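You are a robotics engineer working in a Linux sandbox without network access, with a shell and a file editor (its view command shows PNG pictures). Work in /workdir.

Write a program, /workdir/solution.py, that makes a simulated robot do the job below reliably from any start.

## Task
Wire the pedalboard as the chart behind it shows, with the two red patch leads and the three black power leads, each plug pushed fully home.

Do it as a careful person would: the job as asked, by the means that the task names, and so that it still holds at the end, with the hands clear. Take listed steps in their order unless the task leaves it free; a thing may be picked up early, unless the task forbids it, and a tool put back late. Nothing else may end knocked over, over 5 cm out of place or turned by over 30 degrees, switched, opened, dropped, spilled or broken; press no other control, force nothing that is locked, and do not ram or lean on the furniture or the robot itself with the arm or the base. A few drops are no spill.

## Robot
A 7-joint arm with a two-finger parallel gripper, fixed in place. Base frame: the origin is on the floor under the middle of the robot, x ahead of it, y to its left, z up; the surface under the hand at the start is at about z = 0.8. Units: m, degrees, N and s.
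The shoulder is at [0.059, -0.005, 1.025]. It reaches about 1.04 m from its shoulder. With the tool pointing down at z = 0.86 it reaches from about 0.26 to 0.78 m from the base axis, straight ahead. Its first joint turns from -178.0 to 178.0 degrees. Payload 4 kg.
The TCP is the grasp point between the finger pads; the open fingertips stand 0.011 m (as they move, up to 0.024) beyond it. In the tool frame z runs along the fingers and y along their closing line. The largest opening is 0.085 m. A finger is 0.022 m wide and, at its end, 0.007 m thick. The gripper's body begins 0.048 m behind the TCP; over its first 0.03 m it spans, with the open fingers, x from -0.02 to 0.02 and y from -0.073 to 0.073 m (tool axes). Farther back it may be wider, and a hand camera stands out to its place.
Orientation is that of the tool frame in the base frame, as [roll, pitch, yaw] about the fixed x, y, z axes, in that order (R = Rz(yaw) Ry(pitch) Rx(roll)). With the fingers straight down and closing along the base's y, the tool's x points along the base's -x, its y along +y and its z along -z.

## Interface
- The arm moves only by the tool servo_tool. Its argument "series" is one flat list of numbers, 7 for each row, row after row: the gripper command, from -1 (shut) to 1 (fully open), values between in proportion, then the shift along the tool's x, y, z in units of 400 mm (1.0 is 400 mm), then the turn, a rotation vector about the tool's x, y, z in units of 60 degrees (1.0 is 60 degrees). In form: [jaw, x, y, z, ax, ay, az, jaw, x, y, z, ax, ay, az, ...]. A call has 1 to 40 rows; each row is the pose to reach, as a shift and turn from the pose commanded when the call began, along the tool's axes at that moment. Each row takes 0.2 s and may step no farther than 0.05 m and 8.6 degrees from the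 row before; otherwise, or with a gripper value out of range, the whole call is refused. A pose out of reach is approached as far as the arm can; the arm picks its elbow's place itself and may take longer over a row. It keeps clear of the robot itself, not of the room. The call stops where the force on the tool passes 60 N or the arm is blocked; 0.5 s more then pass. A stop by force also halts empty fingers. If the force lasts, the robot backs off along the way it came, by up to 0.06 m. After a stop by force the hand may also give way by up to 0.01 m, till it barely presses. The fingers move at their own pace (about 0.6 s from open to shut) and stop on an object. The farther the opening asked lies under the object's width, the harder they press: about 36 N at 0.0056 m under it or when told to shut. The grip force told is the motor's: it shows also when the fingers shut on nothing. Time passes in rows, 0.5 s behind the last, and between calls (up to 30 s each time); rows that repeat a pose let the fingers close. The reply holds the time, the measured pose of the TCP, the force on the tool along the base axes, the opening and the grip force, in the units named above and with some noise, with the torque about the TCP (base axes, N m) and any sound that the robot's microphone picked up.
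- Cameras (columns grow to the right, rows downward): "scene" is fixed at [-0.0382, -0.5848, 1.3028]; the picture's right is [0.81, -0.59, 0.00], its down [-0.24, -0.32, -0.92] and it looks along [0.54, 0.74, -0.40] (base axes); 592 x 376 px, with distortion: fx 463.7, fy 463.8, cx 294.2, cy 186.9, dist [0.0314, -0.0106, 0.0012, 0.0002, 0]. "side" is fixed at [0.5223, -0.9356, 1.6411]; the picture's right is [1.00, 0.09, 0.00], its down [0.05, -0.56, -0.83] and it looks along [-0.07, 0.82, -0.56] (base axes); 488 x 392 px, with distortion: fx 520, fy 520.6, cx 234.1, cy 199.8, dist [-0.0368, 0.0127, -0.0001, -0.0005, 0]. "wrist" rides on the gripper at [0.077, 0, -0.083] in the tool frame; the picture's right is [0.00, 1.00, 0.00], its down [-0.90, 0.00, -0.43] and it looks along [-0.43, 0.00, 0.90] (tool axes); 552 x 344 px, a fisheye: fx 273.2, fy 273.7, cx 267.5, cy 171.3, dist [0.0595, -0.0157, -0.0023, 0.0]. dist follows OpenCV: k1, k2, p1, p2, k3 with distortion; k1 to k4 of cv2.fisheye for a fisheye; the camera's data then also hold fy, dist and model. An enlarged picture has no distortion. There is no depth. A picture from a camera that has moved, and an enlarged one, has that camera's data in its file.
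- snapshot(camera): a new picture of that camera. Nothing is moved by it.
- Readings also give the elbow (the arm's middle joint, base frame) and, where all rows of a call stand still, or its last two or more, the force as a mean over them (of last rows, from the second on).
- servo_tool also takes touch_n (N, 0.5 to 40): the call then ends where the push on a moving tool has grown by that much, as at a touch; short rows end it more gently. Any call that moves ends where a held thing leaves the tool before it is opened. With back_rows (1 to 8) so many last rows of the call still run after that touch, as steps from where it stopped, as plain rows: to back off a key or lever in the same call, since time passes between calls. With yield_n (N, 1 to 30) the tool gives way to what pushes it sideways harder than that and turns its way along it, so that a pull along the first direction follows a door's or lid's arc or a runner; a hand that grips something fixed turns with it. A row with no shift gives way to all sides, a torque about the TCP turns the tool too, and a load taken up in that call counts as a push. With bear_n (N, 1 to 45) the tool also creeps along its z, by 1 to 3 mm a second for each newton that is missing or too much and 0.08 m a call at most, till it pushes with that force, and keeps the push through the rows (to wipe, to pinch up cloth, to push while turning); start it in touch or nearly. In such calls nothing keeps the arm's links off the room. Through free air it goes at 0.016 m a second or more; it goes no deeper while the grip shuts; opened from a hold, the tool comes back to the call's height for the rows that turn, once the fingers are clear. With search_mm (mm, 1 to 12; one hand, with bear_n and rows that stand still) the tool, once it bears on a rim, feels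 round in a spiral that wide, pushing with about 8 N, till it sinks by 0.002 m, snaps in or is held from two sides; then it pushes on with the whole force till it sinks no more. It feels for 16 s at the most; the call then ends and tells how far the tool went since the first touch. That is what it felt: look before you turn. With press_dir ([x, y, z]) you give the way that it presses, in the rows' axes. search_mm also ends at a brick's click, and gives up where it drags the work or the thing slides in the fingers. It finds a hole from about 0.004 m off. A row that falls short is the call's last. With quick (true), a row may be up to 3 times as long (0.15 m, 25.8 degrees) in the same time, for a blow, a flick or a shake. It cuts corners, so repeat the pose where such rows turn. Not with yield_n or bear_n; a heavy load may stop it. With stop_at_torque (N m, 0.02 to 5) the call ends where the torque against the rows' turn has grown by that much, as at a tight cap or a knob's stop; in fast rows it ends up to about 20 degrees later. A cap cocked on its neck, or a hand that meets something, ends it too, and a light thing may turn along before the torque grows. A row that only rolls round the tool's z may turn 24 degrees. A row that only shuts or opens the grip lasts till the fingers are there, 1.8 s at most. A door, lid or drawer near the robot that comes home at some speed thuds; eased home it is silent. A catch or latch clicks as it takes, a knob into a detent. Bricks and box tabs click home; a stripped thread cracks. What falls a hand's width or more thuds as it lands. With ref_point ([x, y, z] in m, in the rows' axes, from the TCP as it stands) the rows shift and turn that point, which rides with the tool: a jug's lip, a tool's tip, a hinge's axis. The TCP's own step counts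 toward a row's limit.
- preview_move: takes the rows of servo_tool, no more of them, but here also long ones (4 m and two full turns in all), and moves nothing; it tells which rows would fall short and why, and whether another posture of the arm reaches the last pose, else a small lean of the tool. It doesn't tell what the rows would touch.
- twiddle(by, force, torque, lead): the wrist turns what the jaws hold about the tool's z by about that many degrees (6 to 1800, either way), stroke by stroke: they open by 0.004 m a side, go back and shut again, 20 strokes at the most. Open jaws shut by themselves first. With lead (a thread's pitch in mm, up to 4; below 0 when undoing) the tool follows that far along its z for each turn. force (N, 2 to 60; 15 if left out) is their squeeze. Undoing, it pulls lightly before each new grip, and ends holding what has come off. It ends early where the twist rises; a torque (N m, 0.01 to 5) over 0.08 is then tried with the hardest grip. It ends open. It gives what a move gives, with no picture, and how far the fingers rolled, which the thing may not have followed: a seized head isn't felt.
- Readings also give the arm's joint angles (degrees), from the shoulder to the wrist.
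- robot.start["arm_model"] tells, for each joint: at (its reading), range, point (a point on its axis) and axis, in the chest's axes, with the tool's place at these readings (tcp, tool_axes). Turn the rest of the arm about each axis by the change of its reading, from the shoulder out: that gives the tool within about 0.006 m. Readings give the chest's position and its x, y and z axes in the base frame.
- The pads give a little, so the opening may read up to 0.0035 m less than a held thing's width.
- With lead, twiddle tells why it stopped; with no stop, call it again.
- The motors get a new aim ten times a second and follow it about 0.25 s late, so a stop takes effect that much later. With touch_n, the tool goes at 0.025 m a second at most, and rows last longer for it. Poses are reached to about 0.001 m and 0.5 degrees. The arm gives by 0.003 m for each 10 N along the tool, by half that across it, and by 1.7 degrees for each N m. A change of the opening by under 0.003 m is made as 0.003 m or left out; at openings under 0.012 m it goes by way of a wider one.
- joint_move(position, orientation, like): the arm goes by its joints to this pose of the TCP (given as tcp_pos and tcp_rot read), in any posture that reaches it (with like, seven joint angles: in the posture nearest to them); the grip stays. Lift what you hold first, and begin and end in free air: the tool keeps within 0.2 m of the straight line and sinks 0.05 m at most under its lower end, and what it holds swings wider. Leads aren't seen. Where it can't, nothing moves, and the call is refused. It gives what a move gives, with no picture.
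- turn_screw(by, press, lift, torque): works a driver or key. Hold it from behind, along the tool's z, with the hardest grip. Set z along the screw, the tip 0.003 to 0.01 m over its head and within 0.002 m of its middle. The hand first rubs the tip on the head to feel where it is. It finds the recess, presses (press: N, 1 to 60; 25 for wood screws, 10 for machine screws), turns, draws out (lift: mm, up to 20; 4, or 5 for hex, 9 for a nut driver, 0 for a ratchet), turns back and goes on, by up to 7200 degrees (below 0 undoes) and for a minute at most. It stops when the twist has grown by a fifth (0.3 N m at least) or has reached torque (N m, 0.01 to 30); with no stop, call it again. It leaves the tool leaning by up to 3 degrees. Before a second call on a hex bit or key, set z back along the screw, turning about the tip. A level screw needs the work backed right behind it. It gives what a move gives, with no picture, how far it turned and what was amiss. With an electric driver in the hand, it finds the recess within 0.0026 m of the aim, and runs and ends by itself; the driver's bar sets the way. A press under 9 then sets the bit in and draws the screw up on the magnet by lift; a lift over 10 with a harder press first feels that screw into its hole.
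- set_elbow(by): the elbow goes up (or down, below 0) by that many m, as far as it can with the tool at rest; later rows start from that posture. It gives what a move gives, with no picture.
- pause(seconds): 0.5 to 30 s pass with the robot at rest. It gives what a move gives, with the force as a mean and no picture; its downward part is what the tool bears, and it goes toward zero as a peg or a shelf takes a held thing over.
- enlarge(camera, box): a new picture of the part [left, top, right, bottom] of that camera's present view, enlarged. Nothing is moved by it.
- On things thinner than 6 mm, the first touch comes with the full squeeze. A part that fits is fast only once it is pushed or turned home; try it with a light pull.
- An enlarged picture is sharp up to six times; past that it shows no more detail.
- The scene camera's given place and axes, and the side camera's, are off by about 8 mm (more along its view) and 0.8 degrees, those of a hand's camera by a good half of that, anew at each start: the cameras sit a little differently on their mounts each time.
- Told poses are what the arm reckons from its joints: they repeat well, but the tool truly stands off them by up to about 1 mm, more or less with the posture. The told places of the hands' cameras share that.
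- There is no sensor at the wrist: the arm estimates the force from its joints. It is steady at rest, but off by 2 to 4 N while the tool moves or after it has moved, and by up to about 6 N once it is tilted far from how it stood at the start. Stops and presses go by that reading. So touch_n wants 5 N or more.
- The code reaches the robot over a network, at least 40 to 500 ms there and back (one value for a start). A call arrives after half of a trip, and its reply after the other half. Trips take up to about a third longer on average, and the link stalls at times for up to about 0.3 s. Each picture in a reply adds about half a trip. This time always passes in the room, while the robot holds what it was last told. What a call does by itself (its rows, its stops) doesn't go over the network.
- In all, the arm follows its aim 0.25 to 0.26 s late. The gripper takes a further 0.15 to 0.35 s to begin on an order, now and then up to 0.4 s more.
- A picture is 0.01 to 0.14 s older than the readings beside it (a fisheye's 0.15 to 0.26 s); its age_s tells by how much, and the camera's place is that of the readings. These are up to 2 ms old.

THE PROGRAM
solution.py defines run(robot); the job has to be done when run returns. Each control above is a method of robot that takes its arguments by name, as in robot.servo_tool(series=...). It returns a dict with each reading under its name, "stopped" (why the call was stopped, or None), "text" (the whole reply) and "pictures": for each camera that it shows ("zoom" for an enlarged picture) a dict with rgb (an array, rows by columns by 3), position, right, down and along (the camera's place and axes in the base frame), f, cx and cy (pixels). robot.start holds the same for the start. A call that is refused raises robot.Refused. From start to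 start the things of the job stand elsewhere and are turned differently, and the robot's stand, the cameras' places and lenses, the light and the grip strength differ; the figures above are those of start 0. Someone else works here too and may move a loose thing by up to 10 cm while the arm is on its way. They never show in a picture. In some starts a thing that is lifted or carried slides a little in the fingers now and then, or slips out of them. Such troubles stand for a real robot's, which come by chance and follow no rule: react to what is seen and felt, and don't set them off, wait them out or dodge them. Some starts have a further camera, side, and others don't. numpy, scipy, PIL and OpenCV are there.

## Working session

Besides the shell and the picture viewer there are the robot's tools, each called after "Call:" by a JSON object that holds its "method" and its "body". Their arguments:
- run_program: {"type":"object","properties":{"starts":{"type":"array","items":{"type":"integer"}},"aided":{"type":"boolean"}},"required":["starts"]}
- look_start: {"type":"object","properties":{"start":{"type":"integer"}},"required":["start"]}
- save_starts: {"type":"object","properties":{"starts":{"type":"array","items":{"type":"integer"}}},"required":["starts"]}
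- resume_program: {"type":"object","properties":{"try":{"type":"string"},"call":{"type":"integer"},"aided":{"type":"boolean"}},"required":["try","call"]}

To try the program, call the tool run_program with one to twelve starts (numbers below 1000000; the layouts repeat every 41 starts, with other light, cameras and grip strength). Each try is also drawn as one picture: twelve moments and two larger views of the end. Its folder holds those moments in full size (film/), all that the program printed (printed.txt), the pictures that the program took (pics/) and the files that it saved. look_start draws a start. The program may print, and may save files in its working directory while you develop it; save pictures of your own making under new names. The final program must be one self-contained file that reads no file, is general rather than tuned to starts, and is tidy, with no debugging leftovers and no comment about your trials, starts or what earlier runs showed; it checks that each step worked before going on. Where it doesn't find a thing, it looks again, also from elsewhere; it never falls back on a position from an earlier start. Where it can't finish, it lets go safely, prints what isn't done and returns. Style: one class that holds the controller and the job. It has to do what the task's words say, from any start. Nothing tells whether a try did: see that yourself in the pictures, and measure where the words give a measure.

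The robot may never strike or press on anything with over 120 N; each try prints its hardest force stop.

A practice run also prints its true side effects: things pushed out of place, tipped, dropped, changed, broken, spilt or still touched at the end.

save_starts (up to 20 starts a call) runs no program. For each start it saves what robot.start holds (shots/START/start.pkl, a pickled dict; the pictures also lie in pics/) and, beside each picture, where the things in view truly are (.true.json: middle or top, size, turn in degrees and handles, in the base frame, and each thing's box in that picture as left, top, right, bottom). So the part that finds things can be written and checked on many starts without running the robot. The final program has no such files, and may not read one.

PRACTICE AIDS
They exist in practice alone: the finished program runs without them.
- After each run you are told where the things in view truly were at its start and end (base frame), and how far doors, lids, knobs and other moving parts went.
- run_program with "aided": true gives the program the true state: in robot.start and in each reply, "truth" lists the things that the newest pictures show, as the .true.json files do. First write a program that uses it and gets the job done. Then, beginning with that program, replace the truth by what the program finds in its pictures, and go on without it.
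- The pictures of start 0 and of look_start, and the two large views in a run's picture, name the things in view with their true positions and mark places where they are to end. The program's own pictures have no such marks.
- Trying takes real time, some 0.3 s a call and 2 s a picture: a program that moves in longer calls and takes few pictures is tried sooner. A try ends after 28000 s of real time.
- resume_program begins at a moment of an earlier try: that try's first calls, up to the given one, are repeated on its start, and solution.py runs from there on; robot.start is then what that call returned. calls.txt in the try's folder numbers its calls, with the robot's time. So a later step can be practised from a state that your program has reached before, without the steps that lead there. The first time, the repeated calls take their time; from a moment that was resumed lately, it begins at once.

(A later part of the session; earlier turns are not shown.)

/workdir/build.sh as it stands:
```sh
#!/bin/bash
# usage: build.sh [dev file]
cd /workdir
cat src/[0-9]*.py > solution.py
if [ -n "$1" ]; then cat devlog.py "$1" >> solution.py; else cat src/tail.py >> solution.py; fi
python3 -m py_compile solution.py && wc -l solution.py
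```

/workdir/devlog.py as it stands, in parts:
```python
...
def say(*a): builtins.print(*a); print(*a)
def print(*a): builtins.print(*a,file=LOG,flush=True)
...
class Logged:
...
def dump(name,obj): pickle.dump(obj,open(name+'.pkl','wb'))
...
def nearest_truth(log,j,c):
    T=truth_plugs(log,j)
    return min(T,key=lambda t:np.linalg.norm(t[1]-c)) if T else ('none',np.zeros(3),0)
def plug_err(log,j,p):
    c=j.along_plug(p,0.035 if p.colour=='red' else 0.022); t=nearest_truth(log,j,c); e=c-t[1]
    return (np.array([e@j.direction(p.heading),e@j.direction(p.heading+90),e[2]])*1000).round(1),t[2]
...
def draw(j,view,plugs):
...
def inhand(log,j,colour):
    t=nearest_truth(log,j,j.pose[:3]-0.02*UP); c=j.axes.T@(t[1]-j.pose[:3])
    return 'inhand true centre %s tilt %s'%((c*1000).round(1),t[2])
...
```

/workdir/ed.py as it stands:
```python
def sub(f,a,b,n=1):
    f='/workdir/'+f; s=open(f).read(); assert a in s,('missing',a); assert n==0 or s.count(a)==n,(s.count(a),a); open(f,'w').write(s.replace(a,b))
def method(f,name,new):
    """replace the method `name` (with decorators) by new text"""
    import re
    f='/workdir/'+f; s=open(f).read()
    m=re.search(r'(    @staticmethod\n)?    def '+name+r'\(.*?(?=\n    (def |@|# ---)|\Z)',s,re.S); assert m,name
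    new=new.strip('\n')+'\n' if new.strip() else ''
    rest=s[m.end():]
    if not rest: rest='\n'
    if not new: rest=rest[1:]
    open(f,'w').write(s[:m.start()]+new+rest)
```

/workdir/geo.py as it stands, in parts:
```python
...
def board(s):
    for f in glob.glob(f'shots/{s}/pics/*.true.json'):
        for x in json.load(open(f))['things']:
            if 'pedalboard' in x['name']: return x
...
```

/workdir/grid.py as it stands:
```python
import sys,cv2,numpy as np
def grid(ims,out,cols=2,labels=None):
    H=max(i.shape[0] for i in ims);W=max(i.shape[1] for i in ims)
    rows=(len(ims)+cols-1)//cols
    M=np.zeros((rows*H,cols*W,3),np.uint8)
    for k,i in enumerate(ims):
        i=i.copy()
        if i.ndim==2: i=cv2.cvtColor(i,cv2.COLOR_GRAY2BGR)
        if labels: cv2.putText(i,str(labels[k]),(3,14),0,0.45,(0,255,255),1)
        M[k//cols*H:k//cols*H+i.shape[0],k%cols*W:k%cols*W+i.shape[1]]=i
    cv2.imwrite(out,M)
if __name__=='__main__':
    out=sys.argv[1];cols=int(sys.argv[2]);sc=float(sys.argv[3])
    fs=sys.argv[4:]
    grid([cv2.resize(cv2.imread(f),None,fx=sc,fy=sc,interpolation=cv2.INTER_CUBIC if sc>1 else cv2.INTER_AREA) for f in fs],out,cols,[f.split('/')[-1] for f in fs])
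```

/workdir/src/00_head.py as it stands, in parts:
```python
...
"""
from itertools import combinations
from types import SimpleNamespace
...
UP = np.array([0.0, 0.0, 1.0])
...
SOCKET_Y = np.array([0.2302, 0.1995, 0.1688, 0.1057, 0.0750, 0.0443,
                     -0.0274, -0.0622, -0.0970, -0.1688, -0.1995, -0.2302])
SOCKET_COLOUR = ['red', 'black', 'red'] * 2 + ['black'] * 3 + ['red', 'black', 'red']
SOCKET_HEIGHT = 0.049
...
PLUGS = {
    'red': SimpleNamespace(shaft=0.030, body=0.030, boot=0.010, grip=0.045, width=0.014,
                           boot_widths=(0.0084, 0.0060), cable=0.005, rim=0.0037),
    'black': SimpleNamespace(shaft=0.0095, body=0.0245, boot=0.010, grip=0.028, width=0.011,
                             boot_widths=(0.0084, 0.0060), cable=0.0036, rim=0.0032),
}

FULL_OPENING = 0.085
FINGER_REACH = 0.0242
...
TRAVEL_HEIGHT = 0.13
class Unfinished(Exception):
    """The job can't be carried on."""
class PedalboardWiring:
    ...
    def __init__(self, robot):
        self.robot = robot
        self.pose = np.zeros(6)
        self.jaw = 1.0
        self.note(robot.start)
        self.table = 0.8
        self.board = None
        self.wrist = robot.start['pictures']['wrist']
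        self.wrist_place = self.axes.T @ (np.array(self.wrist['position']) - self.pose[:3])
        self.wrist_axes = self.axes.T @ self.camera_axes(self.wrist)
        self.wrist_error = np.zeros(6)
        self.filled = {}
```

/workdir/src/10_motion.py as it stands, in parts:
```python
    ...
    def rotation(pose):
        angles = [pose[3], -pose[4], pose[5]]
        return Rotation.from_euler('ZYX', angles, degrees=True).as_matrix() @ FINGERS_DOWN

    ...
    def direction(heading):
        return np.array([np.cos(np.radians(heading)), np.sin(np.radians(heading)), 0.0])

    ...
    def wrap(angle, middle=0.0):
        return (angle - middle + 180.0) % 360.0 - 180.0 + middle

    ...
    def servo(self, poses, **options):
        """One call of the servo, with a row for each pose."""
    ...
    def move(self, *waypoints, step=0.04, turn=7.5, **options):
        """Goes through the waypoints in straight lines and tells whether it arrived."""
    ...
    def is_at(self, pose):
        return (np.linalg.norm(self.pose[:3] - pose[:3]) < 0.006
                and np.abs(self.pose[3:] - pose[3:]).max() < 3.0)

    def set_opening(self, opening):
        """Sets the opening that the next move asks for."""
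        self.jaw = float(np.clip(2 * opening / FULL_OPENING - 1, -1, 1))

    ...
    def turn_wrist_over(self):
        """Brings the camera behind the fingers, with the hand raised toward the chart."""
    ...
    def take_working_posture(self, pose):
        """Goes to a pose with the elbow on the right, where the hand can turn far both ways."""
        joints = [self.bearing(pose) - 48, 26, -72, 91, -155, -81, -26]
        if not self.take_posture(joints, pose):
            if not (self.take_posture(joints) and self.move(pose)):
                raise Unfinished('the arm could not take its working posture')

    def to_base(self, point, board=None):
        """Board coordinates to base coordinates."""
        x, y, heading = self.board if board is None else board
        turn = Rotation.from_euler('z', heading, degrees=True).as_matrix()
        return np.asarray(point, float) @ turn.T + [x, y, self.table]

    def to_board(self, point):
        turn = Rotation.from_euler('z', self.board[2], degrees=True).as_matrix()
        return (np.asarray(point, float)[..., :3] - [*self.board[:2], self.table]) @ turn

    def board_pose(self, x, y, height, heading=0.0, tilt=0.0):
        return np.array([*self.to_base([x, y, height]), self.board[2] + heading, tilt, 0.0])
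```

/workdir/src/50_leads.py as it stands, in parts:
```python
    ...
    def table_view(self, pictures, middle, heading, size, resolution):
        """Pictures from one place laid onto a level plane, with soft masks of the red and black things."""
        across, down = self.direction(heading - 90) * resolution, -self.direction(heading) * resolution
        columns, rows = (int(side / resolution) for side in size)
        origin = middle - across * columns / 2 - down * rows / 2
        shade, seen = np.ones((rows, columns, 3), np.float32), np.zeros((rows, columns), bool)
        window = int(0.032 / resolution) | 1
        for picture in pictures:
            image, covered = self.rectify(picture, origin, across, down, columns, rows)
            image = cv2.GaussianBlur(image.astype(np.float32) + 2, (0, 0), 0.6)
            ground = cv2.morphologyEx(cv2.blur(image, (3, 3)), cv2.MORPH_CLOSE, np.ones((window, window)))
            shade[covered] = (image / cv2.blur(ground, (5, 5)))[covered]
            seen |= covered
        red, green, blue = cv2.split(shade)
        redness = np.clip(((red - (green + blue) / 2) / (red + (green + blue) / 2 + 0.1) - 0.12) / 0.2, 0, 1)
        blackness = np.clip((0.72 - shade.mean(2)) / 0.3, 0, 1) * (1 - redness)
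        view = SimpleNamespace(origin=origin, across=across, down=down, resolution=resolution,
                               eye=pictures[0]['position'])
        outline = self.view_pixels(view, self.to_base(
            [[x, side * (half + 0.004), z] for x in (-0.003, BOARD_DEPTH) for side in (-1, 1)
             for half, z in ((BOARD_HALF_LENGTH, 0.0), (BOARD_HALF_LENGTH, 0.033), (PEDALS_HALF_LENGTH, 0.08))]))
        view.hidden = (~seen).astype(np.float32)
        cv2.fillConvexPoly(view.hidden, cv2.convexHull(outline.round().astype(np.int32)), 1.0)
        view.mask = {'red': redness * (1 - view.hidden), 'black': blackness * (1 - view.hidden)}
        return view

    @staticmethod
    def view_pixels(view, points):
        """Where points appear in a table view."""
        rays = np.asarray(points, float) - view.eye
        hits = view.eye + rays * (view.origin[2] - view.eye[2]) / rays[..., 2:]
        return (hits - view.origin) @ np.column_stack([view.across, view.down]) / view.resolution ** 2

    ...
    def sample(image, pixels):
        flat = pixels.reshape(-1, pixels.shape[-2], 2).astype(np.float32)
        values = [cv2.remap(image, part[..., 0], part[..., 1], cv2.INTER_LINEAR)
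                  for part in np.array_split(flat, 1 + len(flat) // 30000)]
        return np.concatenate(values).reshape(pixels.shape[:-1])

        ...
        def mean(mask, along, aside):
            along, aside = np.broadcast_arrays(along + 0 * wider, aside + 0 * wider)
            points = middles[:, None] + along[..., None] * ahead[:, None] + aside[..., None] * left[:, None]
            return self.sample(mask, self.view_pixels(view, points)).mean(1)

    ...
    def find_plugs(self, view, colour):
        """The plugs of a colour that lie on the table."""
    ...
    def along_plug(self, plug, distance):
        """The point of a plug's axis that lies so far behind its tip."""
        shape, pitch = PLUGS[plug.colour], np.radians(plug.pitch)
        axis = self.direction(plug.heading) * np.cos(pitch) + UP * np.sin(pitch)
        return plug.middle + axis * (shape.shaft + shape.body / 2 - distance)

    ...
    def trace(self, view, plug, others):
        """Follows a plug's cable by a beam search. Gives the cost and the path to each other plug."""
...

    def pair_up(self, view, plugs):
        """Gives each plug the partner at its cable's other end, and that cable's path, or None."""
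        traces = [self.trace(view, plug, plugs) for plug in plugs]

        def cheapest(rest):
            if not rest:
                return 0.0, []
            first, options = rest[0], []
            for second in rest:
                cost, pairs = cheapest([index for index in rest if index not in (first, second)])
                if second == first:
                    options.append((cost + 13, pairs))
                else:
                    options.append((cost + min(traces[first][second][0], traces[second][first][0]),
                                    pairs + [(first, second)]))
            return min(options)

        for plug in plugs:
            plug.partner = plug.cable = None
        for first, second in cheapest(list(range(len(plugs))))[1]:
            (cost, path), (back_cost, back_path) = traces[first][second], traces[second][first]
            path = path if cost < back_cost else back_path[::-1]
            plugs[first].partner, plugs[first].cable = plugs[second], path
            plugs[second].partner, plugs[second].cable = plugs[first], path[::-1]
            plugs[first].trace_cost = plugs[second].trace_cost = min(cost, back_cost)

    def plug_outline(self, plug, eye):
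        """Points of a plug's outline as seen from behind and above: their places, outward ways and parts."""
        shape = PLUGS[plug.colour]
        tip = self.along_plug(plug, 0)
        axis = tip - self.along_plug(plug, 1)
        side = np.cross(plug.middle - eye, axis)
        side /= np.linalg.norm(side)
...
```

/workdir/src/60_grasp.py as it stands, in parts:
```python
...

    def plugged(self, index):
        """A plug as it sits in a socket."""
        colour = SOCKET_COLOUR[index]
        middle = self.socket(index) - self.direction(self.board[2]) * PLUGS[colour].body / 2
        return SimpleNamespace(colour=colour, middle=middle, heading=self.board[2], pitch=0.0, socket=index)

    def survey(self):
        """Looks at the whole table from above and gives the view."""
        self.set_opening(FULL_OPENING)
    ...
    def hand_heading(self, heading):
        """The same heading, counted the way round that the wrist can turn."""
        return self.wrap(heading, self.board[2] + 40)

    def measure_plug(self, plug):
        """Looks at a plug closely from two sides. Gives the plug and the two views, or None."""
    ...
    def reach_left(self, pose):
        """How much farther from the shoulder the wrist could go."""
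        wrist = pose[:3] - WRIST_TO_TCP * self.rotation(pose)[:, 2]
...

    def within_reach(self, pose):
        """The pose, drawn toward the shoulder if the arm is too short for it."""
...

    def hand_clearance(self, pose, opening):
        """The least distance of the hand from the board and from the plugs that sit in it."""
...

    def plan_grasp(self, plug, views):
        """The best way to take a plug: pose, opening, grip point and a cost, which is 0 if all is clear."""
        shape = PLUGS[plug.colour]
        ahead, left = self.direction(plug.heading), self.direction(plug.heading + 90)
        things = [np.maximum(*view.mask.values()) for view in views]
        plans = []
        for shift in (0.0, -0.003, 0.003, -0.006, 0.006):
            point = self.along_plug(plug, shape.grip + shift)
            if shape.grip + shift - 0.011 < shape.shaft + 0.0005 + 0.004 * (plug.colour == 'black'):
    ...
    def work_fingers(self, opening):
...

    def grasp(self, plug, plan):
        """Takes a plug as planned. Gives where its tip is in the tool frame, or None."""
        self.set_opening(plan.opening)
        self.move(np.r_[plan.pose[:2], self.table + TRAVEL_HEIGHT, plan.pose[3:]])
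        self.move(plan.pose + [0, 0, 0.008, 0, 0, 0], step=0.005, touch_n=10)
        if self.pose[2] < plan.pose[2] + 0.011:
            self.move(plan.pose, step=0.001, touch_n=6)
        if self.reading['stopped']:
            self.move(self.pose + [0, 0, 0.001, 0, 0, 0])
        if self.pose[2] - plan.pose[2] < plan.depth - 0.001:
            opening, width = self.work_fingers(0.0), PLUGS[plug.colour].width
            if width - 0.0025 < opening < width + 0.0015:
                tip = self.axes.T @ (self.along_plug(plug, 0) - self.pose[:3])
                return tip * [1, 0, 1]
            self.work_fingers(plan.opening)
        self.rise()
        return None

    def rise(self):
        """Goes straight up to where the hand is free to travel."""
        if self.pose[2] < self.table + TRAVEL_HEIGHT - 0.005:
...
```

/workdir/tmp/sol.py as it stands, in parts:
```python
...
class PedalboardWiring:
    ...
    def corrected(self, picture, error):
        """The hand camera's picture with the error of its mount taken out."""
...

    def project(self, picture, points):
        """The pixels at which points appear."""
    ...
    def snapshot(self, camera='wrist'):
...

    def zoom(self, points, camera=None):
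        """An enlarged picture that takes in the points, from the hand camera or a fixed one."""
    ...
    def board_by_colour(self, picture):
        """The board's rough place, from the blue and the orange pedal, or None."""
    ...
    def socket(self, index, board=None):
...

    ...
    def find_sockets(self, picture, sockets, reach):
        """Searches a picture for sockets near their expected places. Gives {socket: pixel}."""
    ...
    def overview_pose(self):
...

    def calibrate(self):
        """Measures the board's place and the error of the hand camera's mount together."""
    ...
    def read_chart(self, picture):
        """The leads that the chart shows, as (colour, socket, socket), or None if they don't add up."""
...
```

```bash
cd /workdir && python3 - <<'EOF'
from ed import *
sub('src/00_head.py',"from itertools import combinations","from itertools import combinations, permutations")
sub('src/00_head.py',"FULL_OPENING = 0.085","CABLE_LENGTH = 0.345\nFULL_OPENING = 0.085")
sub('src/00_head.py',"        self.filled = {}\n","        self.board_look = None\n        self.chart = []\n        self.filled = {}\n        self.remembered = []\n")
method('src/50_leads.py','pair_up','''
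    def pair_up(self, view, plugs):
        """Gives each plug the partner at its cable's other end, and that cable's path, or None."""
        traces = [self.trace(view, plug, plugs) for plug in plugs]

        def pair_cost(first, second):
            cost = min(traces[first][second][0], traces[second][first][0])
            leads = plugs[first].lead, plugs[second].lead
            cost += 20 * sum(max(0.74 - plugs[index].score, 0) for index in (first, second))
            return cost if None in leads else cost - 3 if leads[0] == leads[1] else cost + 8

        def cheapest(rest):
            if not rest:
                return 0.0, []
            first, options = rest[0], []
            for second in rest:
                cost, pairs = cheapest([index for index in rest if index not in (first, second)])
                if second == first:
                    options.append((cost + np.clip(80 * (plugs[first].score - 0.6), 0, 13), pairs))
                else:
                    options.append((cost + pair_cost(first, second), pairs + [(first, second)]))
            return min(options)

        for plug in plugs:
            plug.partner = plug.cable = None
        for first, second in cheapest(list(range(len(plugs))))[1]:
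            (cost, path), (back_cost, back_path) = traces[first][second], traces[second][first]
            path = path if cost < back_cost else back_path[::-1]
            plugs[first].partner, plugs[first].cable = plugs[second], path
            plugs[second].partner, plugs[second].cable = plugs[first], path[::-1]
            plugs[first].trace_cost = plugs[second].trace_cost = min(cost, back_cost)
''')
method('src/60_grasp.py','plugged','''
    def plugged(self, index):
        """A plug as it sits in a socket."""
        colour = SOCKET_COLOUR[index]
        middle = self.socket(index) - self.direction(self.board[2]) * PLUGS[colour].body / 2
        return SimpleNamespace(colour=colour, middle=middle, heading=self.board[2], pitch=0.0, score=1.0,
                               lead=self.filled.get(index))
''')
method('src/60_grasp.py','survey','''
    def survey(self, y=0.0):
        """Looks at the whole table from above and gives the view."""
        pose = self.board_pose(-0.12, y, 0.31, tilt=4.0)
        self.rise()
        self.set_opening(FULL_OPENING)
        self.move(pose)
        self.take_working_posture(pose)
        pictures = [self.zoom(self.to_base([[x, middle + side * 0.15, 0] for x in (0.0, -0.3) for side in (-1, 1)]))
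                    for middle in (-0.3, 0.3, 0.0)]
        return self.table_view(pictures, self.to_base([-0.11, 0, 0.006]), self.board[2], (0.92, 0.42), 0.0008)
''')
method('src/60_grasp.py','plan_grasp','''
    def clutter(self, views, point, heading, half_length, near, far):
        """How much of the two strips beside a point is taken up by leads."""
        along, aside = np.meshgrid(np.linspace(-half_length, half_length, 13), np.linspace(near, far, 7))
        points = np.array([point + along.reshape(-1, 1) * self.direction(heading)
                           + aside.reshape(-1, 1) * self.direction(heading + side) for side in (-90, 90)])
        return 2 * np.mean([self.sample(view.leads, self.view_pixels(view, points)) for view in views])

    def plan_grasp(self, plug, views):
        """The best way to take a plug, with a cost that is 0 if all is clear and 10 or more if there is no room."""
        shape, plans = PLUGS[plug.colour], []
        radius = shape.width / 2
        for shift, gap in product(shape.grip_shifts, (0.005, 0.003)):
            point, opening = self.along_plug(plug, shape.grip + shift), shape.width + 2 * gap
            clutter = self.clutter(views, point, plug.heading, 0.012, radius + 0.0025, radius + gap + 0.008)
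            for lean, roll in ((0, 0), (0, 6), (0, -6), (0, 12), (0, -12), (8, 0), (15, 0), (8, 6), (8, -6)):
                pose = np.array([*point, self.hand_heading(plug.heading), plug.pitch + lean, roll])
                lowest = 0.0014 + np.sin(np.radians(np.abs(pose[4:]))) @ [0.011, opening / 2 + 0.007]
                depth = min(point[2] - self.table - lowest, radius - 0.0014)
                pose[:3] -= (FINGER_REACH - depth) * self.rotation(pose)[:, 2]
                room = min(self.hand_clearance(pose, opening) - 0.004, self.reach_left(pose))
                cost = (6 * clutter + 20 * abs(shift) + 60 * (0.005 - gap) + 0.03 * (abs(roll) + lean)
                        + 40 * max(0.004 - room, 0) + 10 * (room < 0) + 10 * (depth < 0.001))
                plans.append(SimpleNamespace(pose=pose, opening=opening, lean=lean, depth=depth, cost=cost))
                if room > 0.004:
                    break
        return min(plans, key=lambda plan: plan.cost)
''')
sub('src/00_head.py',"combinations, permutations","combinations, permutations, product")
sub('src/00_head.py',"""grip=0.045, width=0.014,
                           boot_widths=(0.0084, 0.0060), cable=0.005, rim=0.0037),""","""width=0.014, boot_widths=(0.0084, 0.0060),
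                           cable=0.005, rim=0.0037, grip=0.047, grip_shifts=(0, 0.003, 0.006)),""")
sub('src/00_head.py',"""grip=0.028, width=0.011,
                             boot_widths=(0.0084, 0.0060), cable=0.0036, rim=0.0032),""","""width=0.011, boot_widths=(0.0084, 0.0060),
                             cable=0.0036, rim=0.0032, grip=0.028, grip_shifts=(0, -0.003, 0.003)),""")
sub('src/50_leads.py',"        return view\n\n    @staticmethod\n    def view_pixels","        view.leads = np.maximum(*view.mask.values())\n        return view\n\n    @staticmethod\n    def view_pixels")
method('src/60_grasp.py','grasp','''
    def grasp(self, plug, plan):
        """Takes a plug as planned. Gives how it is held, with its tip in the tool frame, or None."""
        self.set_opening(plan.opening)
        if not self.move(np.r_[plan.pose[:2], self.table + TRAVEL_HEIGHT, plan.pose[3:]]):
            return None
        self.move(plan.pose + [0, 0, 0.008, 0, 0, 0], step=0.005, touch_n=10)
        if self.pose[2] < plan.pose[2] + 0.011:
            self.move(plan.pose, step=0.001, touch_n=6)
        if self.reading['stopped']:
            self.move(self.pose + [0, 0, 0.001, 0, 0, 0])
        if self.pose[2] - plan.pose[2] < plan.depth - 0.001:
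            opening, width = self.work_fingers(0.0), PLUGS[plug.colour].width
            if width - 0.0025 < opening < width + 0.0015:
                tip = self.axes.T @ (self.along_plug(plug, 0) - self.pose[:3]) * [1, 0, 1]
                return SimpleNamespace(colour=plug.colour, tip=tip, lean=plan.lean, opening=opening)
            self.work_fingers(plan.opening)
        self.rise()
        return None
''')
EOF
cat > src/70_insert.py <<'EOF'
    # ------------------------------------------------------------------ plugging in

    def tip_pose(self, held, point):
        """The pose that has the held plug face the sockets, its tip at a point of the board frame."""
        pose = self.board_pose(*point, tilt=held.lean)
        pose[:3] -= self.rotation(pose) @ held.tip
        return pose

    def tip_depth(self, held):
        return self.to_board(self.pose[:3] + self.axes @ held.tip)[0]

    def holds(self, held):
        return abs(self.reading['opening'] - held.opening) < 0.002

    def carry(self, held, index, landing):
        """Takes the held plug over the place in front of its socket, setting its partner down at a landing."""
        goal = self.tip_pose(held, [-0.014, SOCKET_Y[index], 0])
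        goal[2] = self.table + TRAVEL_HEIGHT
        waypoints = [np.r_[self.pose[:2], goal[2], self.pose[3:]]]
        if landing is not None:
            waypoints += [self.within_reach(np.r_[self.pose[:2], self.table + 0.27, self.pose[3], 0, 0]),
                          self.within_reach(self.board_pose(-0.1, landing, 0.34)),
                          self.within_reach(self.board_pose(-0.1, landing, 0.27))]
        for waypoint in waypoints + [goal]:
            self.move(waypoint, step=0.025)
            if not self.holds(held):
                return False
        return self.is_at(goal)

    def look_at_grip(self):
        return self.zoom(self.pose[:3] + np.array([[-0.065, 0, 0.02], [0.04, 0, 0.02]]) @ self.axes.T)

    def line_up(self, held, index):
        """Lowers the held plug before its socket. Gives the hole's place in the board frame, or None."""
        hole = np.array([0, SOCKET_Y[index], SOCKET_HEIGHT])
        for _ in range(3):
            if self.move(self.tip_pose(held, hole - [0.014, 0, 0]), step=0.005, touch_n=10):
                break
        else:
            return None
        self.move(self.tip_pose(held, hole - [0.014, 0, 0]))
        picture = self.look_at_grip()
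        pixel = self.find_sockets(picture, [index], 0.006).get(index)
        if pixel is not None:
            seen = self.project(picture, self.to_base(hole + np.vstack([np.zeros(3), 0.001 * np.eye(3)])))
            hole += 0.001 * np.linalg.pinv((seen[1:] - seen[0]).T) @ (pixel - seen[0])
        return hole

    def push_home(self, held, hole):
        """Finds the hole with the plug's tip and pushes the plug in. Tells whether it snapped home."""
        shaft, ahead = PLUGS[held.colour].shaft, self.direction(self.board[2])
        self.move(self.tip_pose(held, hole - [0.005, 0, 0]))
        self.move(self.tip_pose(held, hole + [0.006, 0, 0]), step=0.002, touch_n=5)
        if self.tip_depth(held) < hole[0] + 0.005:
            self.servo([self.pose] * 3, bear_n=10, search_mm=4, press_dir=(self.axes.T @ ahead).tolist())
        snapped = 'snap' in str(self.reading.get('heard'))
        for force in (15, 19, 24):
            if snapped or not self.holds(held) or self.tip_depth(held) < hole[0] + 0.002:
                break
            left = hole[0] + shaft + 0.006 - self.tip_depth(held)
            self.move(self.pose + np.r_[left * ahead, 0, 0, 0], step=0.001,
                      touch_n=max(force + np.dot(self.reading['force'], ahead), 5))
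            snapped = 'snap' in str(self.reading.get('heard'))
        return snapped

    def let_go(self, held):
        """Takes the load off the plug, opens the fingers a little and lifts them away."""
        load = np.array(self.reading['force'])
        self.move(self.pose + np.r_[0.00015 * load * (np.abs(load) > 3), 0, 0, 0])
        self.work_fingers(PLUGS[held.colour].width + 0.008)
        self.rise()

EOF
cat > src/80_job.py <<'EOF'
    # ------------------------------------------------------------------ the job

    def half_plugged(self):
        """The filled and the empty socket of the lead that is in hand, or None."""
        for _, first, second in self.chart:
            if (first in self.filled) != (second in self.filled):
                return (first, second) if first in self.filled else (second, first)
        return None

    def loose_plugs(self, view):
        """The plugs on the table that are known to belong together, or to the lead in hand."""
        found = []
        for colour in PLUGS:
            count = 2 * sum(lead[0] == colour for lead in self.chart) \
                - sum(SOCKET_COLOUR[index] == colour for index in self.filled)
            plugs = self.find_plugs(view, colour)[:count + 2] if count else []
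            for plug in plugs:
                plug.lead = next((old.lead for old in self.remembered if old.colour == colour
                                  and np.linalg.norm(old.middle - plug.middle) < 0.012
                                  and abs(self.wrap(old.heading - plug.heading)) < 20), None)
            fixed = [self.plugged(self.half_plugged()[0])] if count % 2 else []
            self.pair_up(view, plugs + fixed)
            for plug in plugs:
                plug.is_last = bool(fixed) and plug.partner is fixed[0]
            found += [plug for plug in plugs if plug.partner is not None]
        for plug in found:
            plug.lead = plug.partner.lead if plug.is_last else min(id(plug), id(plug.partner))
        self.remembered = found
        return found

    def cover_cost(self, lead, plugs):
        """How much the loop of a finished lead would lie in the way of taking the plugs."""
        left, right = SOCKET_Y[list(lead[1:])]
        angles, half = np.linspace(0, np.pi, 40), (left - right) / 2
        depth = np.sqrt(2 * (CABLE_LENGTH / np.pi) ** 2 - half ** 2)
        loop = np.column_stack([-0.04 - depth * np.sin(angles), right + half * (1 + np.cos(angles))])
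        gaps = [np.linalg.norm(loop - self.to_board(plug.middle)[:2], axis=1).min() for plug in plugs]
        return sum(np.exp(-(gap / 0.03) ** 2) for gap in gaps)

    def order_cost(self, pairs, leads):
        """The least cost of wiring the leads of the chart with the pairs of plugs, over all orders."""
        if not pairs:
            return 0.0
        return min((self.step_cost(pair, lead, pairs, leads) for pair in pairs for lead in leads
                    if lead[0] == pair[0].colour), default=0.0)

    def step_cost(self, pair, lead, pairs, leads):
        others = [other for other in pairs if other is not pair]
        way = abs(self.to_board(pair[0].middle)[1] - SOCKET_Y[list(lead[1:])].mean())
        return (self.cover_cost(lead, [plug for other in others for plug in other]) + 20 * way ** 2
                + self.order_cost(others, [other for other in leads if other is not lead]))

    def choose(self, view, plugs):
        """The plug to begin the next lead with, its socket, and where its partner is to land."""
        pairs = [(plug, plug.partner) for plug in plugs if id(plug) < id(plug.partner)]
        leads = [lead for lead in self.chart if lead[1] not in self.filled]
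        grasps = {id(plug): self.plan_grasp(plug, [view]).cost for plug in plugs}
        options = []
        for pair, lead in product(pairs, leads):
            if pair[0].colour != lead[0]:
                continue
            later = self.step_cost(pair, lead, pairs, leads)
            for plug, (side, index) in product(pair, ((-1, lead[1]), (1, lead[2]))):
                twisted = side * (plug.partner.middle - plug.middle) @ self.direction(plug.heading + 90) < 0
                cost, landing = later + grasps[id(plug)] + 1.5 * twisted, None
                partner = self.to_board(plug.partner.middle)
                if plug.colour == 'red':
                    landing = SOCKET_Y[index] + side * 0.18
                    spot = [-0.11, landing, 0.006]
                    cost += 3 * abs(landing - partner[1]) + 30 * max(abs(landing) - 0.29, 0)
                    cost += sum(np.exp(-(np.linalg.norm(self.to_board(other.middle) - spot) / 0.05) ** 2)
                                for other in plugs if other.lead != plug.lead)
                else:
                    span = np.hypot(partner[0] + 0.04, partner[1] - SOCKET_Y[index])
                    cost += 0.5 * min(grasps[id(plug.partner)], 3) + 5 * abs(span - 0.2)
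                    cost += 5 * max(side * (SOCKET_Y[index] - partner[1]), 0)
                options.append((cost, plug, index, landing))
        return min(options, key=lambda option: option[0])[1:] if options else None

    def plug_in(self, plug, index, landing):
        """Takes a plug from the table and puts it into a socket. Tells whether that worked."""
        self.set_opening(0.021)
        self.move(self.within_reach([*plug.middle[:2], self.table + 0.2, self.hand_heading(plug.heading), 0, 0]))
        measured = self.measure_plug(plug)
        if measured is None:
            return False
        plan = self.plan_grasp(*measured)
        held = self.grasp(measured[0], plan) if plan.cost < 10 else None
        if held is None:
            return False
        self.look_at_grip()
        hole = self.line_up(held, index) if self.carry(held, index, landing) else None
        if hole is None or not self.push_home(held, hole):
            raise Unfinished('a plug did not go in')
        self.let_go(held)
        self.filled[index] = plug.lead
        return True

    def prepare(self):
        """Finds the board, reads the chart and calibrates the hand camera."""
        self.board = self.board_by_colour(self.robot.start['pictures']['scene'])
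        self.turn_wrist_over()
        chart = self.snapshot()
        self.take_working_posture(self.overview_pose())
        self.board = self.board_by_colour(self.snapshot())
        if not self.calibrate():
            raise Unfinished('the sockets were not found')
        self.chart = self.read_chart(self.corrected(chart, self.wrist_error))

    def wire(self):
        self.prepare()
        failures = 0
        while len(self.filled) < 10:
            view = self.survey()
            plugs = self.loose_plugs(view)
            if self.half_plugged():
                step = next(((plug, self.half_plugged()[1], None) for plug in plugs if plug.is_last), None)
            else:
                step = self.choose(view, plugs)
            if step is None or not self.plug_in(*step):
                failures += 1
                if failures > 1:
                    raise Unfinished('a plug could not be taken')
        self.survey()
EOF
cat > d5.py <<'EOF'
class Dev(PedalboardWiring):
    k=0
    def loose_plugs(s,view):
        P=super().loose_plugs(view); s.k+=1
        cv2.imwrite('v%02d.png'%s.k,draw(s,view,P)[:,:,::-1])
        print('PLUGS',s.k,[(p.colour[0],s.to_board(p.middle)[:2].round(3).tolist(),round(s.wrap(p.heading-s.board[2])),round(float(p.score),2),round(float(p.trace_cost),1),p.is_last) for p in P])
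        return P
    def plug_in(s,plug,index,landing):
        print('STEP',s.k,plug.colour,s.to_board(plug.middle)[:2].round(3),round(s.wrap(plug.heading-s.board[2])),'->',index,landing)
        return super().plug_in(plug,index,landing)
    def grasp(s,plug,plan):
        print('GRASP err',plug_err(s.robot,s,plug),'sup %.2f'%plug.support,'raw',np.round(plug.raw,4),'cost %.2f'%plan.cost,'pose',plan.pose[4:],'op',plan.opening)
        h=super().grasp(plug,plan); print('HELD',h); s.held=h; return h
    def look_at_grip(s):
        p=super().look_at_grip(); print('GRIP',s.robot.npic,inhand(s.robot,s,None),'hand tilt %.1f'%s.pose[4])
        t=nearest_truth(s.robot,s,s.pose[:3]-0.02*UP)
        s.grips.append(dict(pic={k:v for k,v in p.items() if k!='told'},pose=s.pose.copy(),axes=s.axes.copy(),held=s.held.__dict__.copy(),truth=t,board=s.board.copy())); dump('grips',s.grips)
        return p
    def line_up(s,held,index):
        h=super().line_up(held,index); print('HOLE',None if h is None else ((h-[0,SOCKET_Y[index],SOCKET_HEIGHT])*1000).round(1)); return h
    def push_home(s,held,hole):
        r=super().push_home(held,hole); print('PUSH',r,'depth %.4f'%s.tip_depth(held),'F %.1f'%np.dot(s.reading['force'],s.direction(s.board[2]))); return r
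def run(robot):
    log=Logged(robot); j=Dev(log); log.job=j; j.grips=[]
    try: j.wire(); say('DONE',log.n)
    except Unfinished as e: say('UNFINISHED',e,list(j.filled))
EOF
./build.sh d5.py
```

```text
1144 solution.py
```

Call:
{"method": "run_program", "body": {"starts": [1,5], "aided": true}}

```text
start 1: the program ran to its end; ended at 123 s after 52 calls; force stops 0; side effects: patch lead b is still touched; picture: runs/017_start1/film.png
truly, at the start (base frame, m): red patch lead middle [0.268, 0.468, 0.803]; patch plug middle [0.321, 0.361, 0.807], turned 138.0 degrees; patch plug middle [0.359, 0.391, 0.807], turned -152.0 degrees; red patch lead middle [0.6, 0.155, 0.803]; patch plug middle [0.495, 0.213, 0.807], turned -148.0 degrees; patch plug middle [0.526, 0.25, 0.807], turned -156.0 degrees; black power lead middle [0.159, 0.457, 0.802]; power plug middle [0.192, 0.35, 0.805], turned -162.0 degrees; power plug middle [0.234, 0.373, 0.805], turned 50.0 degrees; black power lead middle [0.414, 0.184, 0.802]; power plug middle [0.311, 0.227, 0.805], turned -133.0 degrees; power plug middle [0.339, 0.266, 0.805], turned 77.0 degrees; black power lead middle [0.585, 0.056, 0.802]; power plug middle [0.479, 0.09, 0.805], turned -129.0 degrees; power plug middle [0.503, 0.132, 0.805], turned 82.0 degrees
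truly, at the end (base frame, m): red patch lead middle [0.268, 0.468, 0.803]; patch plug middle [0.321, 0.361, 0.807], turned 138.0 degrees; patch plug middle [0.359, 0.391, 0.807], turned -152.0 degrees; red patch lead middle [0.499, 0.138, 0.818]; patch plug middle [0.402, 0.249, 0.807], turned 23.0 degrees; patch plug middle [0.624, 0.224, 0.849], turned 146.0 degrees; black power lead middle [0.159, 0.457, 0.802]; power plug middle [0.192, 0.35, 0.805], turned -162.0 degrees; power plug middle [0.234, 0.373, 0.805], turned 50.0 degrees; black power lead middle [0.414, 0.184, 0.802]; power plug middle [0.311, 0.227, 0.805], turned -138.0 degrees; power plug middle [0.338, 0.266, 0.806], turned 115.0 degrees; black power lead middle [0.585, 0.056, 0.802]; power plug middle [0.48, 0.091, 0.806], turned -126.0 degrees; power plug middle [0.503, 0.132, 0.805], turned 77.0 degrees; pedalboard middle [0.542, 0.388, 0.845], turned -41.0 degrees
UNFINISHED a plug did not go in []

start 5: the program ran to its end; ended at 486 s after 191 calls; force stops 0; side effects: none; picture: runs/017_start5/film.png
truly, at the start (base frame, m): red patch lead middle [0.276, 0.64, 0.803]; patch plug middle [0.322, 0.53, 0.807], turned 134.0 degrees; patch plug middle [0.361, 0.557, 0.807], turned -156.0 degrees; red patch lead middle [0.538, 0.42, 0.803]; patch plug middle [0.418, 0.424, 0.807], turned -120.0 degrees; patch plug middle [0.429, 0.471, 0.807], turned -128.0 degrees; black power lead middle [0.125, 0.622, 0.802]; power plug middle [0.196, 0.536, 0.805], turned 60.0 degrees; power plug middle [0.226, 0.574, 0.805], turned -144.0 degrees; black power lead middle [0.327, 0.351, 0.802]; power plug middle [0.251, 0.433, 0.805], turned 71.0 degrees; power plug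 middle [0.292, 0.457, 0.805], turned 42.0 degrees; black power lead middle [0.593, 0.185, 0.802]; power plug middle [0.497, 0.242, 0.805], turned -142.0 degrees; power plug middle [0.53, 0.277, 0.805], turned 69.0 degrees
truly, at the end (base frame, m): red patch lead middle [0.276, 0.64, 0.803]; patch plug middle [0.322, 0.53, 0.807], turned 162.0 degrees; patch plug middle [0.361, 0.557, 0.807], turned -160.0 degrees; red patch lead middle [0.538, 0.42, 0.803]; patch plug middle [0.418, 0.424, 0.807], turned -120.0 degrees; patch plug middle [0.429, 0.471, 0.807], turned -128.0 degrees; black power lead middle [0.344, 0.455, 0.815]; power plug middle [0.478, 0.496, 0.849], turned 122.0 degrees; power plug middle [0.268, 0.587, 0.806], turned -161.0 degrees; black power lead middle [0.382, 0.449, 0.825]; power plug middle [0.407, 0.57, 0.849], turned -37.0 degrees; power plug middle [0.502, 0.472, 0.849], turned -17.0 degrees; black power lead middle [0.489, 0.338, 0.825]; power plug middle [0.528, 0.447, 0.849], turned 109.0 degrees; power plug middle [0.6, 0.375, 0.849], turned 128.0 degrees; pedalboard middle [0.511, 0.568, 0.845], turned -45.0 degrees
UNFINISHED a plug could not be taken [8, 10, 7, 4, 6]
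```

```bash
cd /workdir && grep -v '#' runs/017_start1/log.txt | cut -c1-300 | tail -9; grep '#' runs/017_start1/log.txt | tail -8 | cut -c1-330; echo; grep -v '#' runs/017_start5/log.txt | cut -c1-260 | grep -v HELD; grep '#' runs/017_start5/log.txt | tail -3 | cut -c1-300
```

```text
PLUGS 1 [('r', [-0.051, -0.091], 91, 0.91, 1.6, False), ('r', [-0.101, 0.158], -101, 0.9, 1.7, False), ('r', [-0.099, -0.091], 92, 0.9, 1.6, False), ('r', [-0.054, 0.149], -101, 0.87, 1.7, False), ('b', [-0.21, 0.066], 97, 0.93, 1.7, False), ('b', [-0.163, 0.071], 97, 0.92, 1.7, False), ('b', [-0.15
STEP 1 red [-0.051 -0.091] 91 -> 9 0.011199999999999988
GRASP err (array([ 0.2, -0.5,  0. ]), 90) sup 0.60 raw [-0.0028 -1.4949] cost 0.45 pose [ 0. -6.] op 0.024
HELD namespace(colour='red', tip=array([-0.047 , -0.    ,  0.0208]), lean=0, opening=0.0137)
GRIP 17 inhand true centre [-11.7  -0.   20.8] tilt 90 hand tilt -0.1
GRIP 18 inhand true centre [-10.1   1.2  20.7] tilt 90 hand tilt -0.1
HOLE [-0.3 -0.1 -0.4]
PUSH False depth 0.0290 F -10.6
UNFINISHED a plug did not go in []
  #45 t92.7 servo5  b=[-0.061  -0.1694  0.0697] rot=[-179.9, -0.1, -131.5] F=[0.5, 0.1, 0.8] op=0.0137 q=[  -8   56  -58   75 -132  -74   -3]  {'mean force': [0.57, 0.2, 0.79]}
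  #46 enlarge {'camera': 'wrist', 'box': [189, 225, 357, 245]}
  #47 t94.6 servo5  b=[-0.0527 -0.1681  0.0699] rot=[179.8, 0.3, -131.5] F=[-0.5, 0.2, 0.6] op=0.0137 q=[  -7   57  -58   74 -133  -74   -3]  {'mean force': [-0.41, 0.22, 0.67]}
  #48 t96.7 servo7 {'touch_n': 5} b=[-0.0432 -0.1693  0.0693] rot=[-179.9, 0.0, -131.5] F=[0.3, -1.3, 1.0] op=0.0137 q=[  -5   58  -58   72 -132  -75   -2] stopped in row 7: the force on the tool changed by as much as was asked; the commanded pose now lies on the row's line, as far along as the tool got {'stopped in row 7': "the
  #49 t115.4 servo3 {'bear_n': 10, 'search_mm': 4, 'press_dir': [-0.9999999458675145, -0.00032903592216777344, 5.742766030319956e-07]} b=[-0.0239 -0.1695  0.0705] rot=[-177.8, -1.6, -131.3] F=[-6.7, -4.8, 0.6] op=0.0137 q=[   0   59  -56   66 -131  -78   -2]  {'mean force': [-3.71, -6.15, 0.01], 'the tool went since the first to
  #50 t117.0 servo15 {'touch_n': np.float64(6.964854071656678)} b=[-0.0239 -0.1695  0.0704] rot=[-177.6, -1.5, -131.3] F=[-1.5, -1.9, -0.2] op=0.0137 q=[  -1   59  -56   66 -131  -78   -2] stopped in row 5: the force on the tool changed by as much as was asked; the commanded pose now lies on the row's line, as far along as the t
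  #51 t119.5 servo15 {'touch_n': np.float64(16.58309878809349)} b=[-0.0222 -0.1697  0.0698] rot=[-178.0, -1.7, -131.2] F=[1.6, 1.6, -2.8] op=0.0137 q=[   0   59  -56   66 -132  -78   -2] stopped in row 9: the force on the tool changed by as much as was asked; the commanded pose now lies on the row's line, as far along as the too
  #52 t122.8 servo13 {'touch_n': np.float64(26.258566560277668)} b=[-0.0172 -0.1695  0.0702] rot=[-177.8, -2.1, -131.3] F=[-9.9, -5.4, -0.4] op=0.0137 q=[   1   60  -55   64 -131  -80   -1]  

PLUGS 1 [('r', [-0.097, 0.116], -100, 0.91, 1.6, False), ('r', [-0.05, 0.108], -100, 0.88, 1.6, False), ('b', [-0.172, 0.074], 77, 0.93, 1.7, False), ('b', [-0.184, 0.197], -83, 0.92, 1.8, False), ('b', [-0.218, 0.085], 77, 0.91, 1.7, False), ('b', [-0.137, 0.
STEP 1 black [-0.177 -0.222] 93 -> 8 None
GRASP err (array([-0.8,  0.4,  0.5]), 90) sup 0.73 raw [-0.0008 -0.7879] cost 0.04 pose [0. 0.] op 0.020999999999999998
GRIP 17 inhand true centre [-6.9 -0.  21. ] tilt 90 hand tilt 0.3
GRIP 18 inhand true centre [-7.2  0.2 20.6] tilt 90 hand tilt -0.1
HOLE [-0.2 -0.1 -0.2]
PUSH True depth 0.0100 F -2.3
PLUGS 2 [('r', [-0.097, 0.116], -100, 0.92, 1.6, False), ('r', [-0.05, 0.108], -99, 0.87, 1.6, False), ('b', [-0.172, 0.074], 77, 0.93, 1.6, False), ('b', [-0.184, 0.197], -83, 0.91, 1.7, False), ('b', [-0.137, 0.204], -83, 0.91, 1.7, False), ('b', [-0.218, 0.
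STEP 2 black [-0.065 -0.195] -35 -> 10 None
GRASP err (array([ 1.3, -0.6, -0.5]), 90) sup 0.84 raw [-0.0021 -0.3663] cost 0.00 pose [0. 0.] op 0.020999999999999998
GRIP 24 inhand true centre [-4.4  0.5 21.7] tilt 90 hand tilt 0.2
GRIP 25 inhand true centre [-4.4  0.7 21. ] tilt 90 hand tilt -0.0
HOLE [-0.1 -0.2 -0.1]
PUSH True depth 0.0124 F -13.3
PLUGS 3 [('r', [-0.097, 0.116], -100, 0.91, 1.6, False), ('r', [-0.05, 0.108], -100, 0.88, 1.6, False), ('b', [-0.172, 0.074], 76, 0.93, 1.6, False), ('b', [-0.184, 0.197], -83, 0.92, 1.8, False), ('b', [-0.218, 0.085], 77, 0.91, 1.6, False), ('b', [-0.137, 0.
STEP 3 black [-0.172  0.074] 76 -> 7 None
GRASP err (array([ 0. , -0.2,  0.5]), 90) sup 0.74 raw [-0.0014 -0.7491] cost 0.00 pose [0. 0.] op 0.020999999999999998
GRIP 31 inhand true centre [-6.2 -0.1 20.6] tilt 90 hand tilt 0.2
GRIP 32 inhand true centre [-6.3  0.4 20.3] tilt 90 hand tilt -0.1
HOLE [ 0.  -0.4  0. ]
PUSH True depth 0.0104 F -13.3
PLUGS 4 [('r', [-0.097, 0.116], -99, 0.9, 1.6, False), ('r', [-0.05, 0.108], -100, 0.89, 1.6, False), ('b', [-0.184, 0.197], -83, 0.92, 1.8, False), ('b', [-0.216, 0.088], 97, 0.91, 1.1, True), ('b', [-0.137, 0.204], -84, 0.91, 1.8, False)]
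STEP 4 black [-0.216  0.088] 97 -> 4 None
GRASP err (array([-0.4, -0.3, -0.5]), 90) sup 0.74 raw [-0.0015 -0.5229] cost 0.00 pose [0. 0.] op 0.020999999999999998
GRIP 38 inhand true centre [-6.8 -0.2 21.4] tilt 90 hand tilt -0.1
GRIP 39 inhand true centre [-6.1  0.1 20.6] tilt 90 hand tilt 0.2
HOLE [0.  0.2 0. ]
PUSH True depth 0.0104 F -2.1
PLUGS 5 [('r', [-0.097, 0.117], -100, 0.91, 1.6, False), ('r', [-0.05, 0.108], -99, 0.88, 1.6, False), ('b', [-0.184, 0.197], -84, 0.93, 1.7, False), ('b', [-0.137, 0.204], -83, 0.91, 1.7, False)]
STEP 5 black [-0.184  0.197] -84 -> 6 None
GRASP err (array([1.8, 0.7, 0.5]), 90) sup 0.84 raw [-0.0023 -1.6824] cost 0.00 pose [0. 0.] op 0.020999999999999998
GRIP 45 inhand true centre [-4.5 -0.5 20.9] tilt 90 hand tilt -0.0
GRIP 46 inhand true centre [-4.9 -0.2 20.1] tilt 90 hand tilt 0.1
HOLE [0.1 0.2 0.1]
PUSH True depth 0.0115 F -12.6
PLUGS 6 [('r', [-0.097, 0.116], -100, 0.91, 1.6, False), ('r', [-0.05, 0.108], -100, 0.89, 1.6, False), ('b', [-0.098, 0.182], 61, 0.84, 1.2, True)]
STEP 6 black [-0.098  0.182] 61 -> 1 None
GRASP err (array([-0.7, -0.1, -0.5]), 90) sup 0.67 raw [-0.0008 -0.5584] cost 2.31 pose [0. 0.] op 0.017
PLUGS 7 [('r', [-0.097, 0.116], -100, 0.91, 1.6, False), ('r', [-0.05, 0.108], -99, 0.88, 1.6, False), ('b', [-0.098, 0.182], 61, 0.86, 1.2, True)]
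STEP 7 black [-0.098  0.182] 61 -> 1 None
GRASP err (array([-0.8,  0.1, -0.5]), 90) sup 0.81 raw [-0.0016 -0.53  ] cost 2.35 pose [0. 0.] op 0.017
UNFINISHED a plug could not be taken [8, 10, 7, 4, 6]
  #189 t479.9 servo21 {'touch_n': 10} b=[-0.1023  0.176   0.0335] rot=[179.9, -0.2, -71.8] F=[-0.5, -1.2, -0.7] op=0.0168 q=[  47   66  -61   62 -126  -79    9]  
  #190 t482.6 servo9 {'touch_n': 6} b=[-0.1034  0.1761  0.0287] rot=[-179.5, 0.1, -71.9] F=[0.4, 0.1, 3.8] op=0.0172 q=[  47   66  -60   64 -125  -77    8]  
  #191 t485.5 servo10  b=[-0.1035  0.1758  0.1269] rot=[-179.8, -0.1, -71.9] F=[1.1, -1.4, -1.2] op=0.0168 q=[  49   60  -63   55 -129  -88   12]  {'mean force': [0.98, -1.53, -1.0]}
```

```bash
cd /workdir && python3 grid.py tmp/g.png 2 0.6 runs/017_start5/v0[2-7].png
```

```text
(no output)
```

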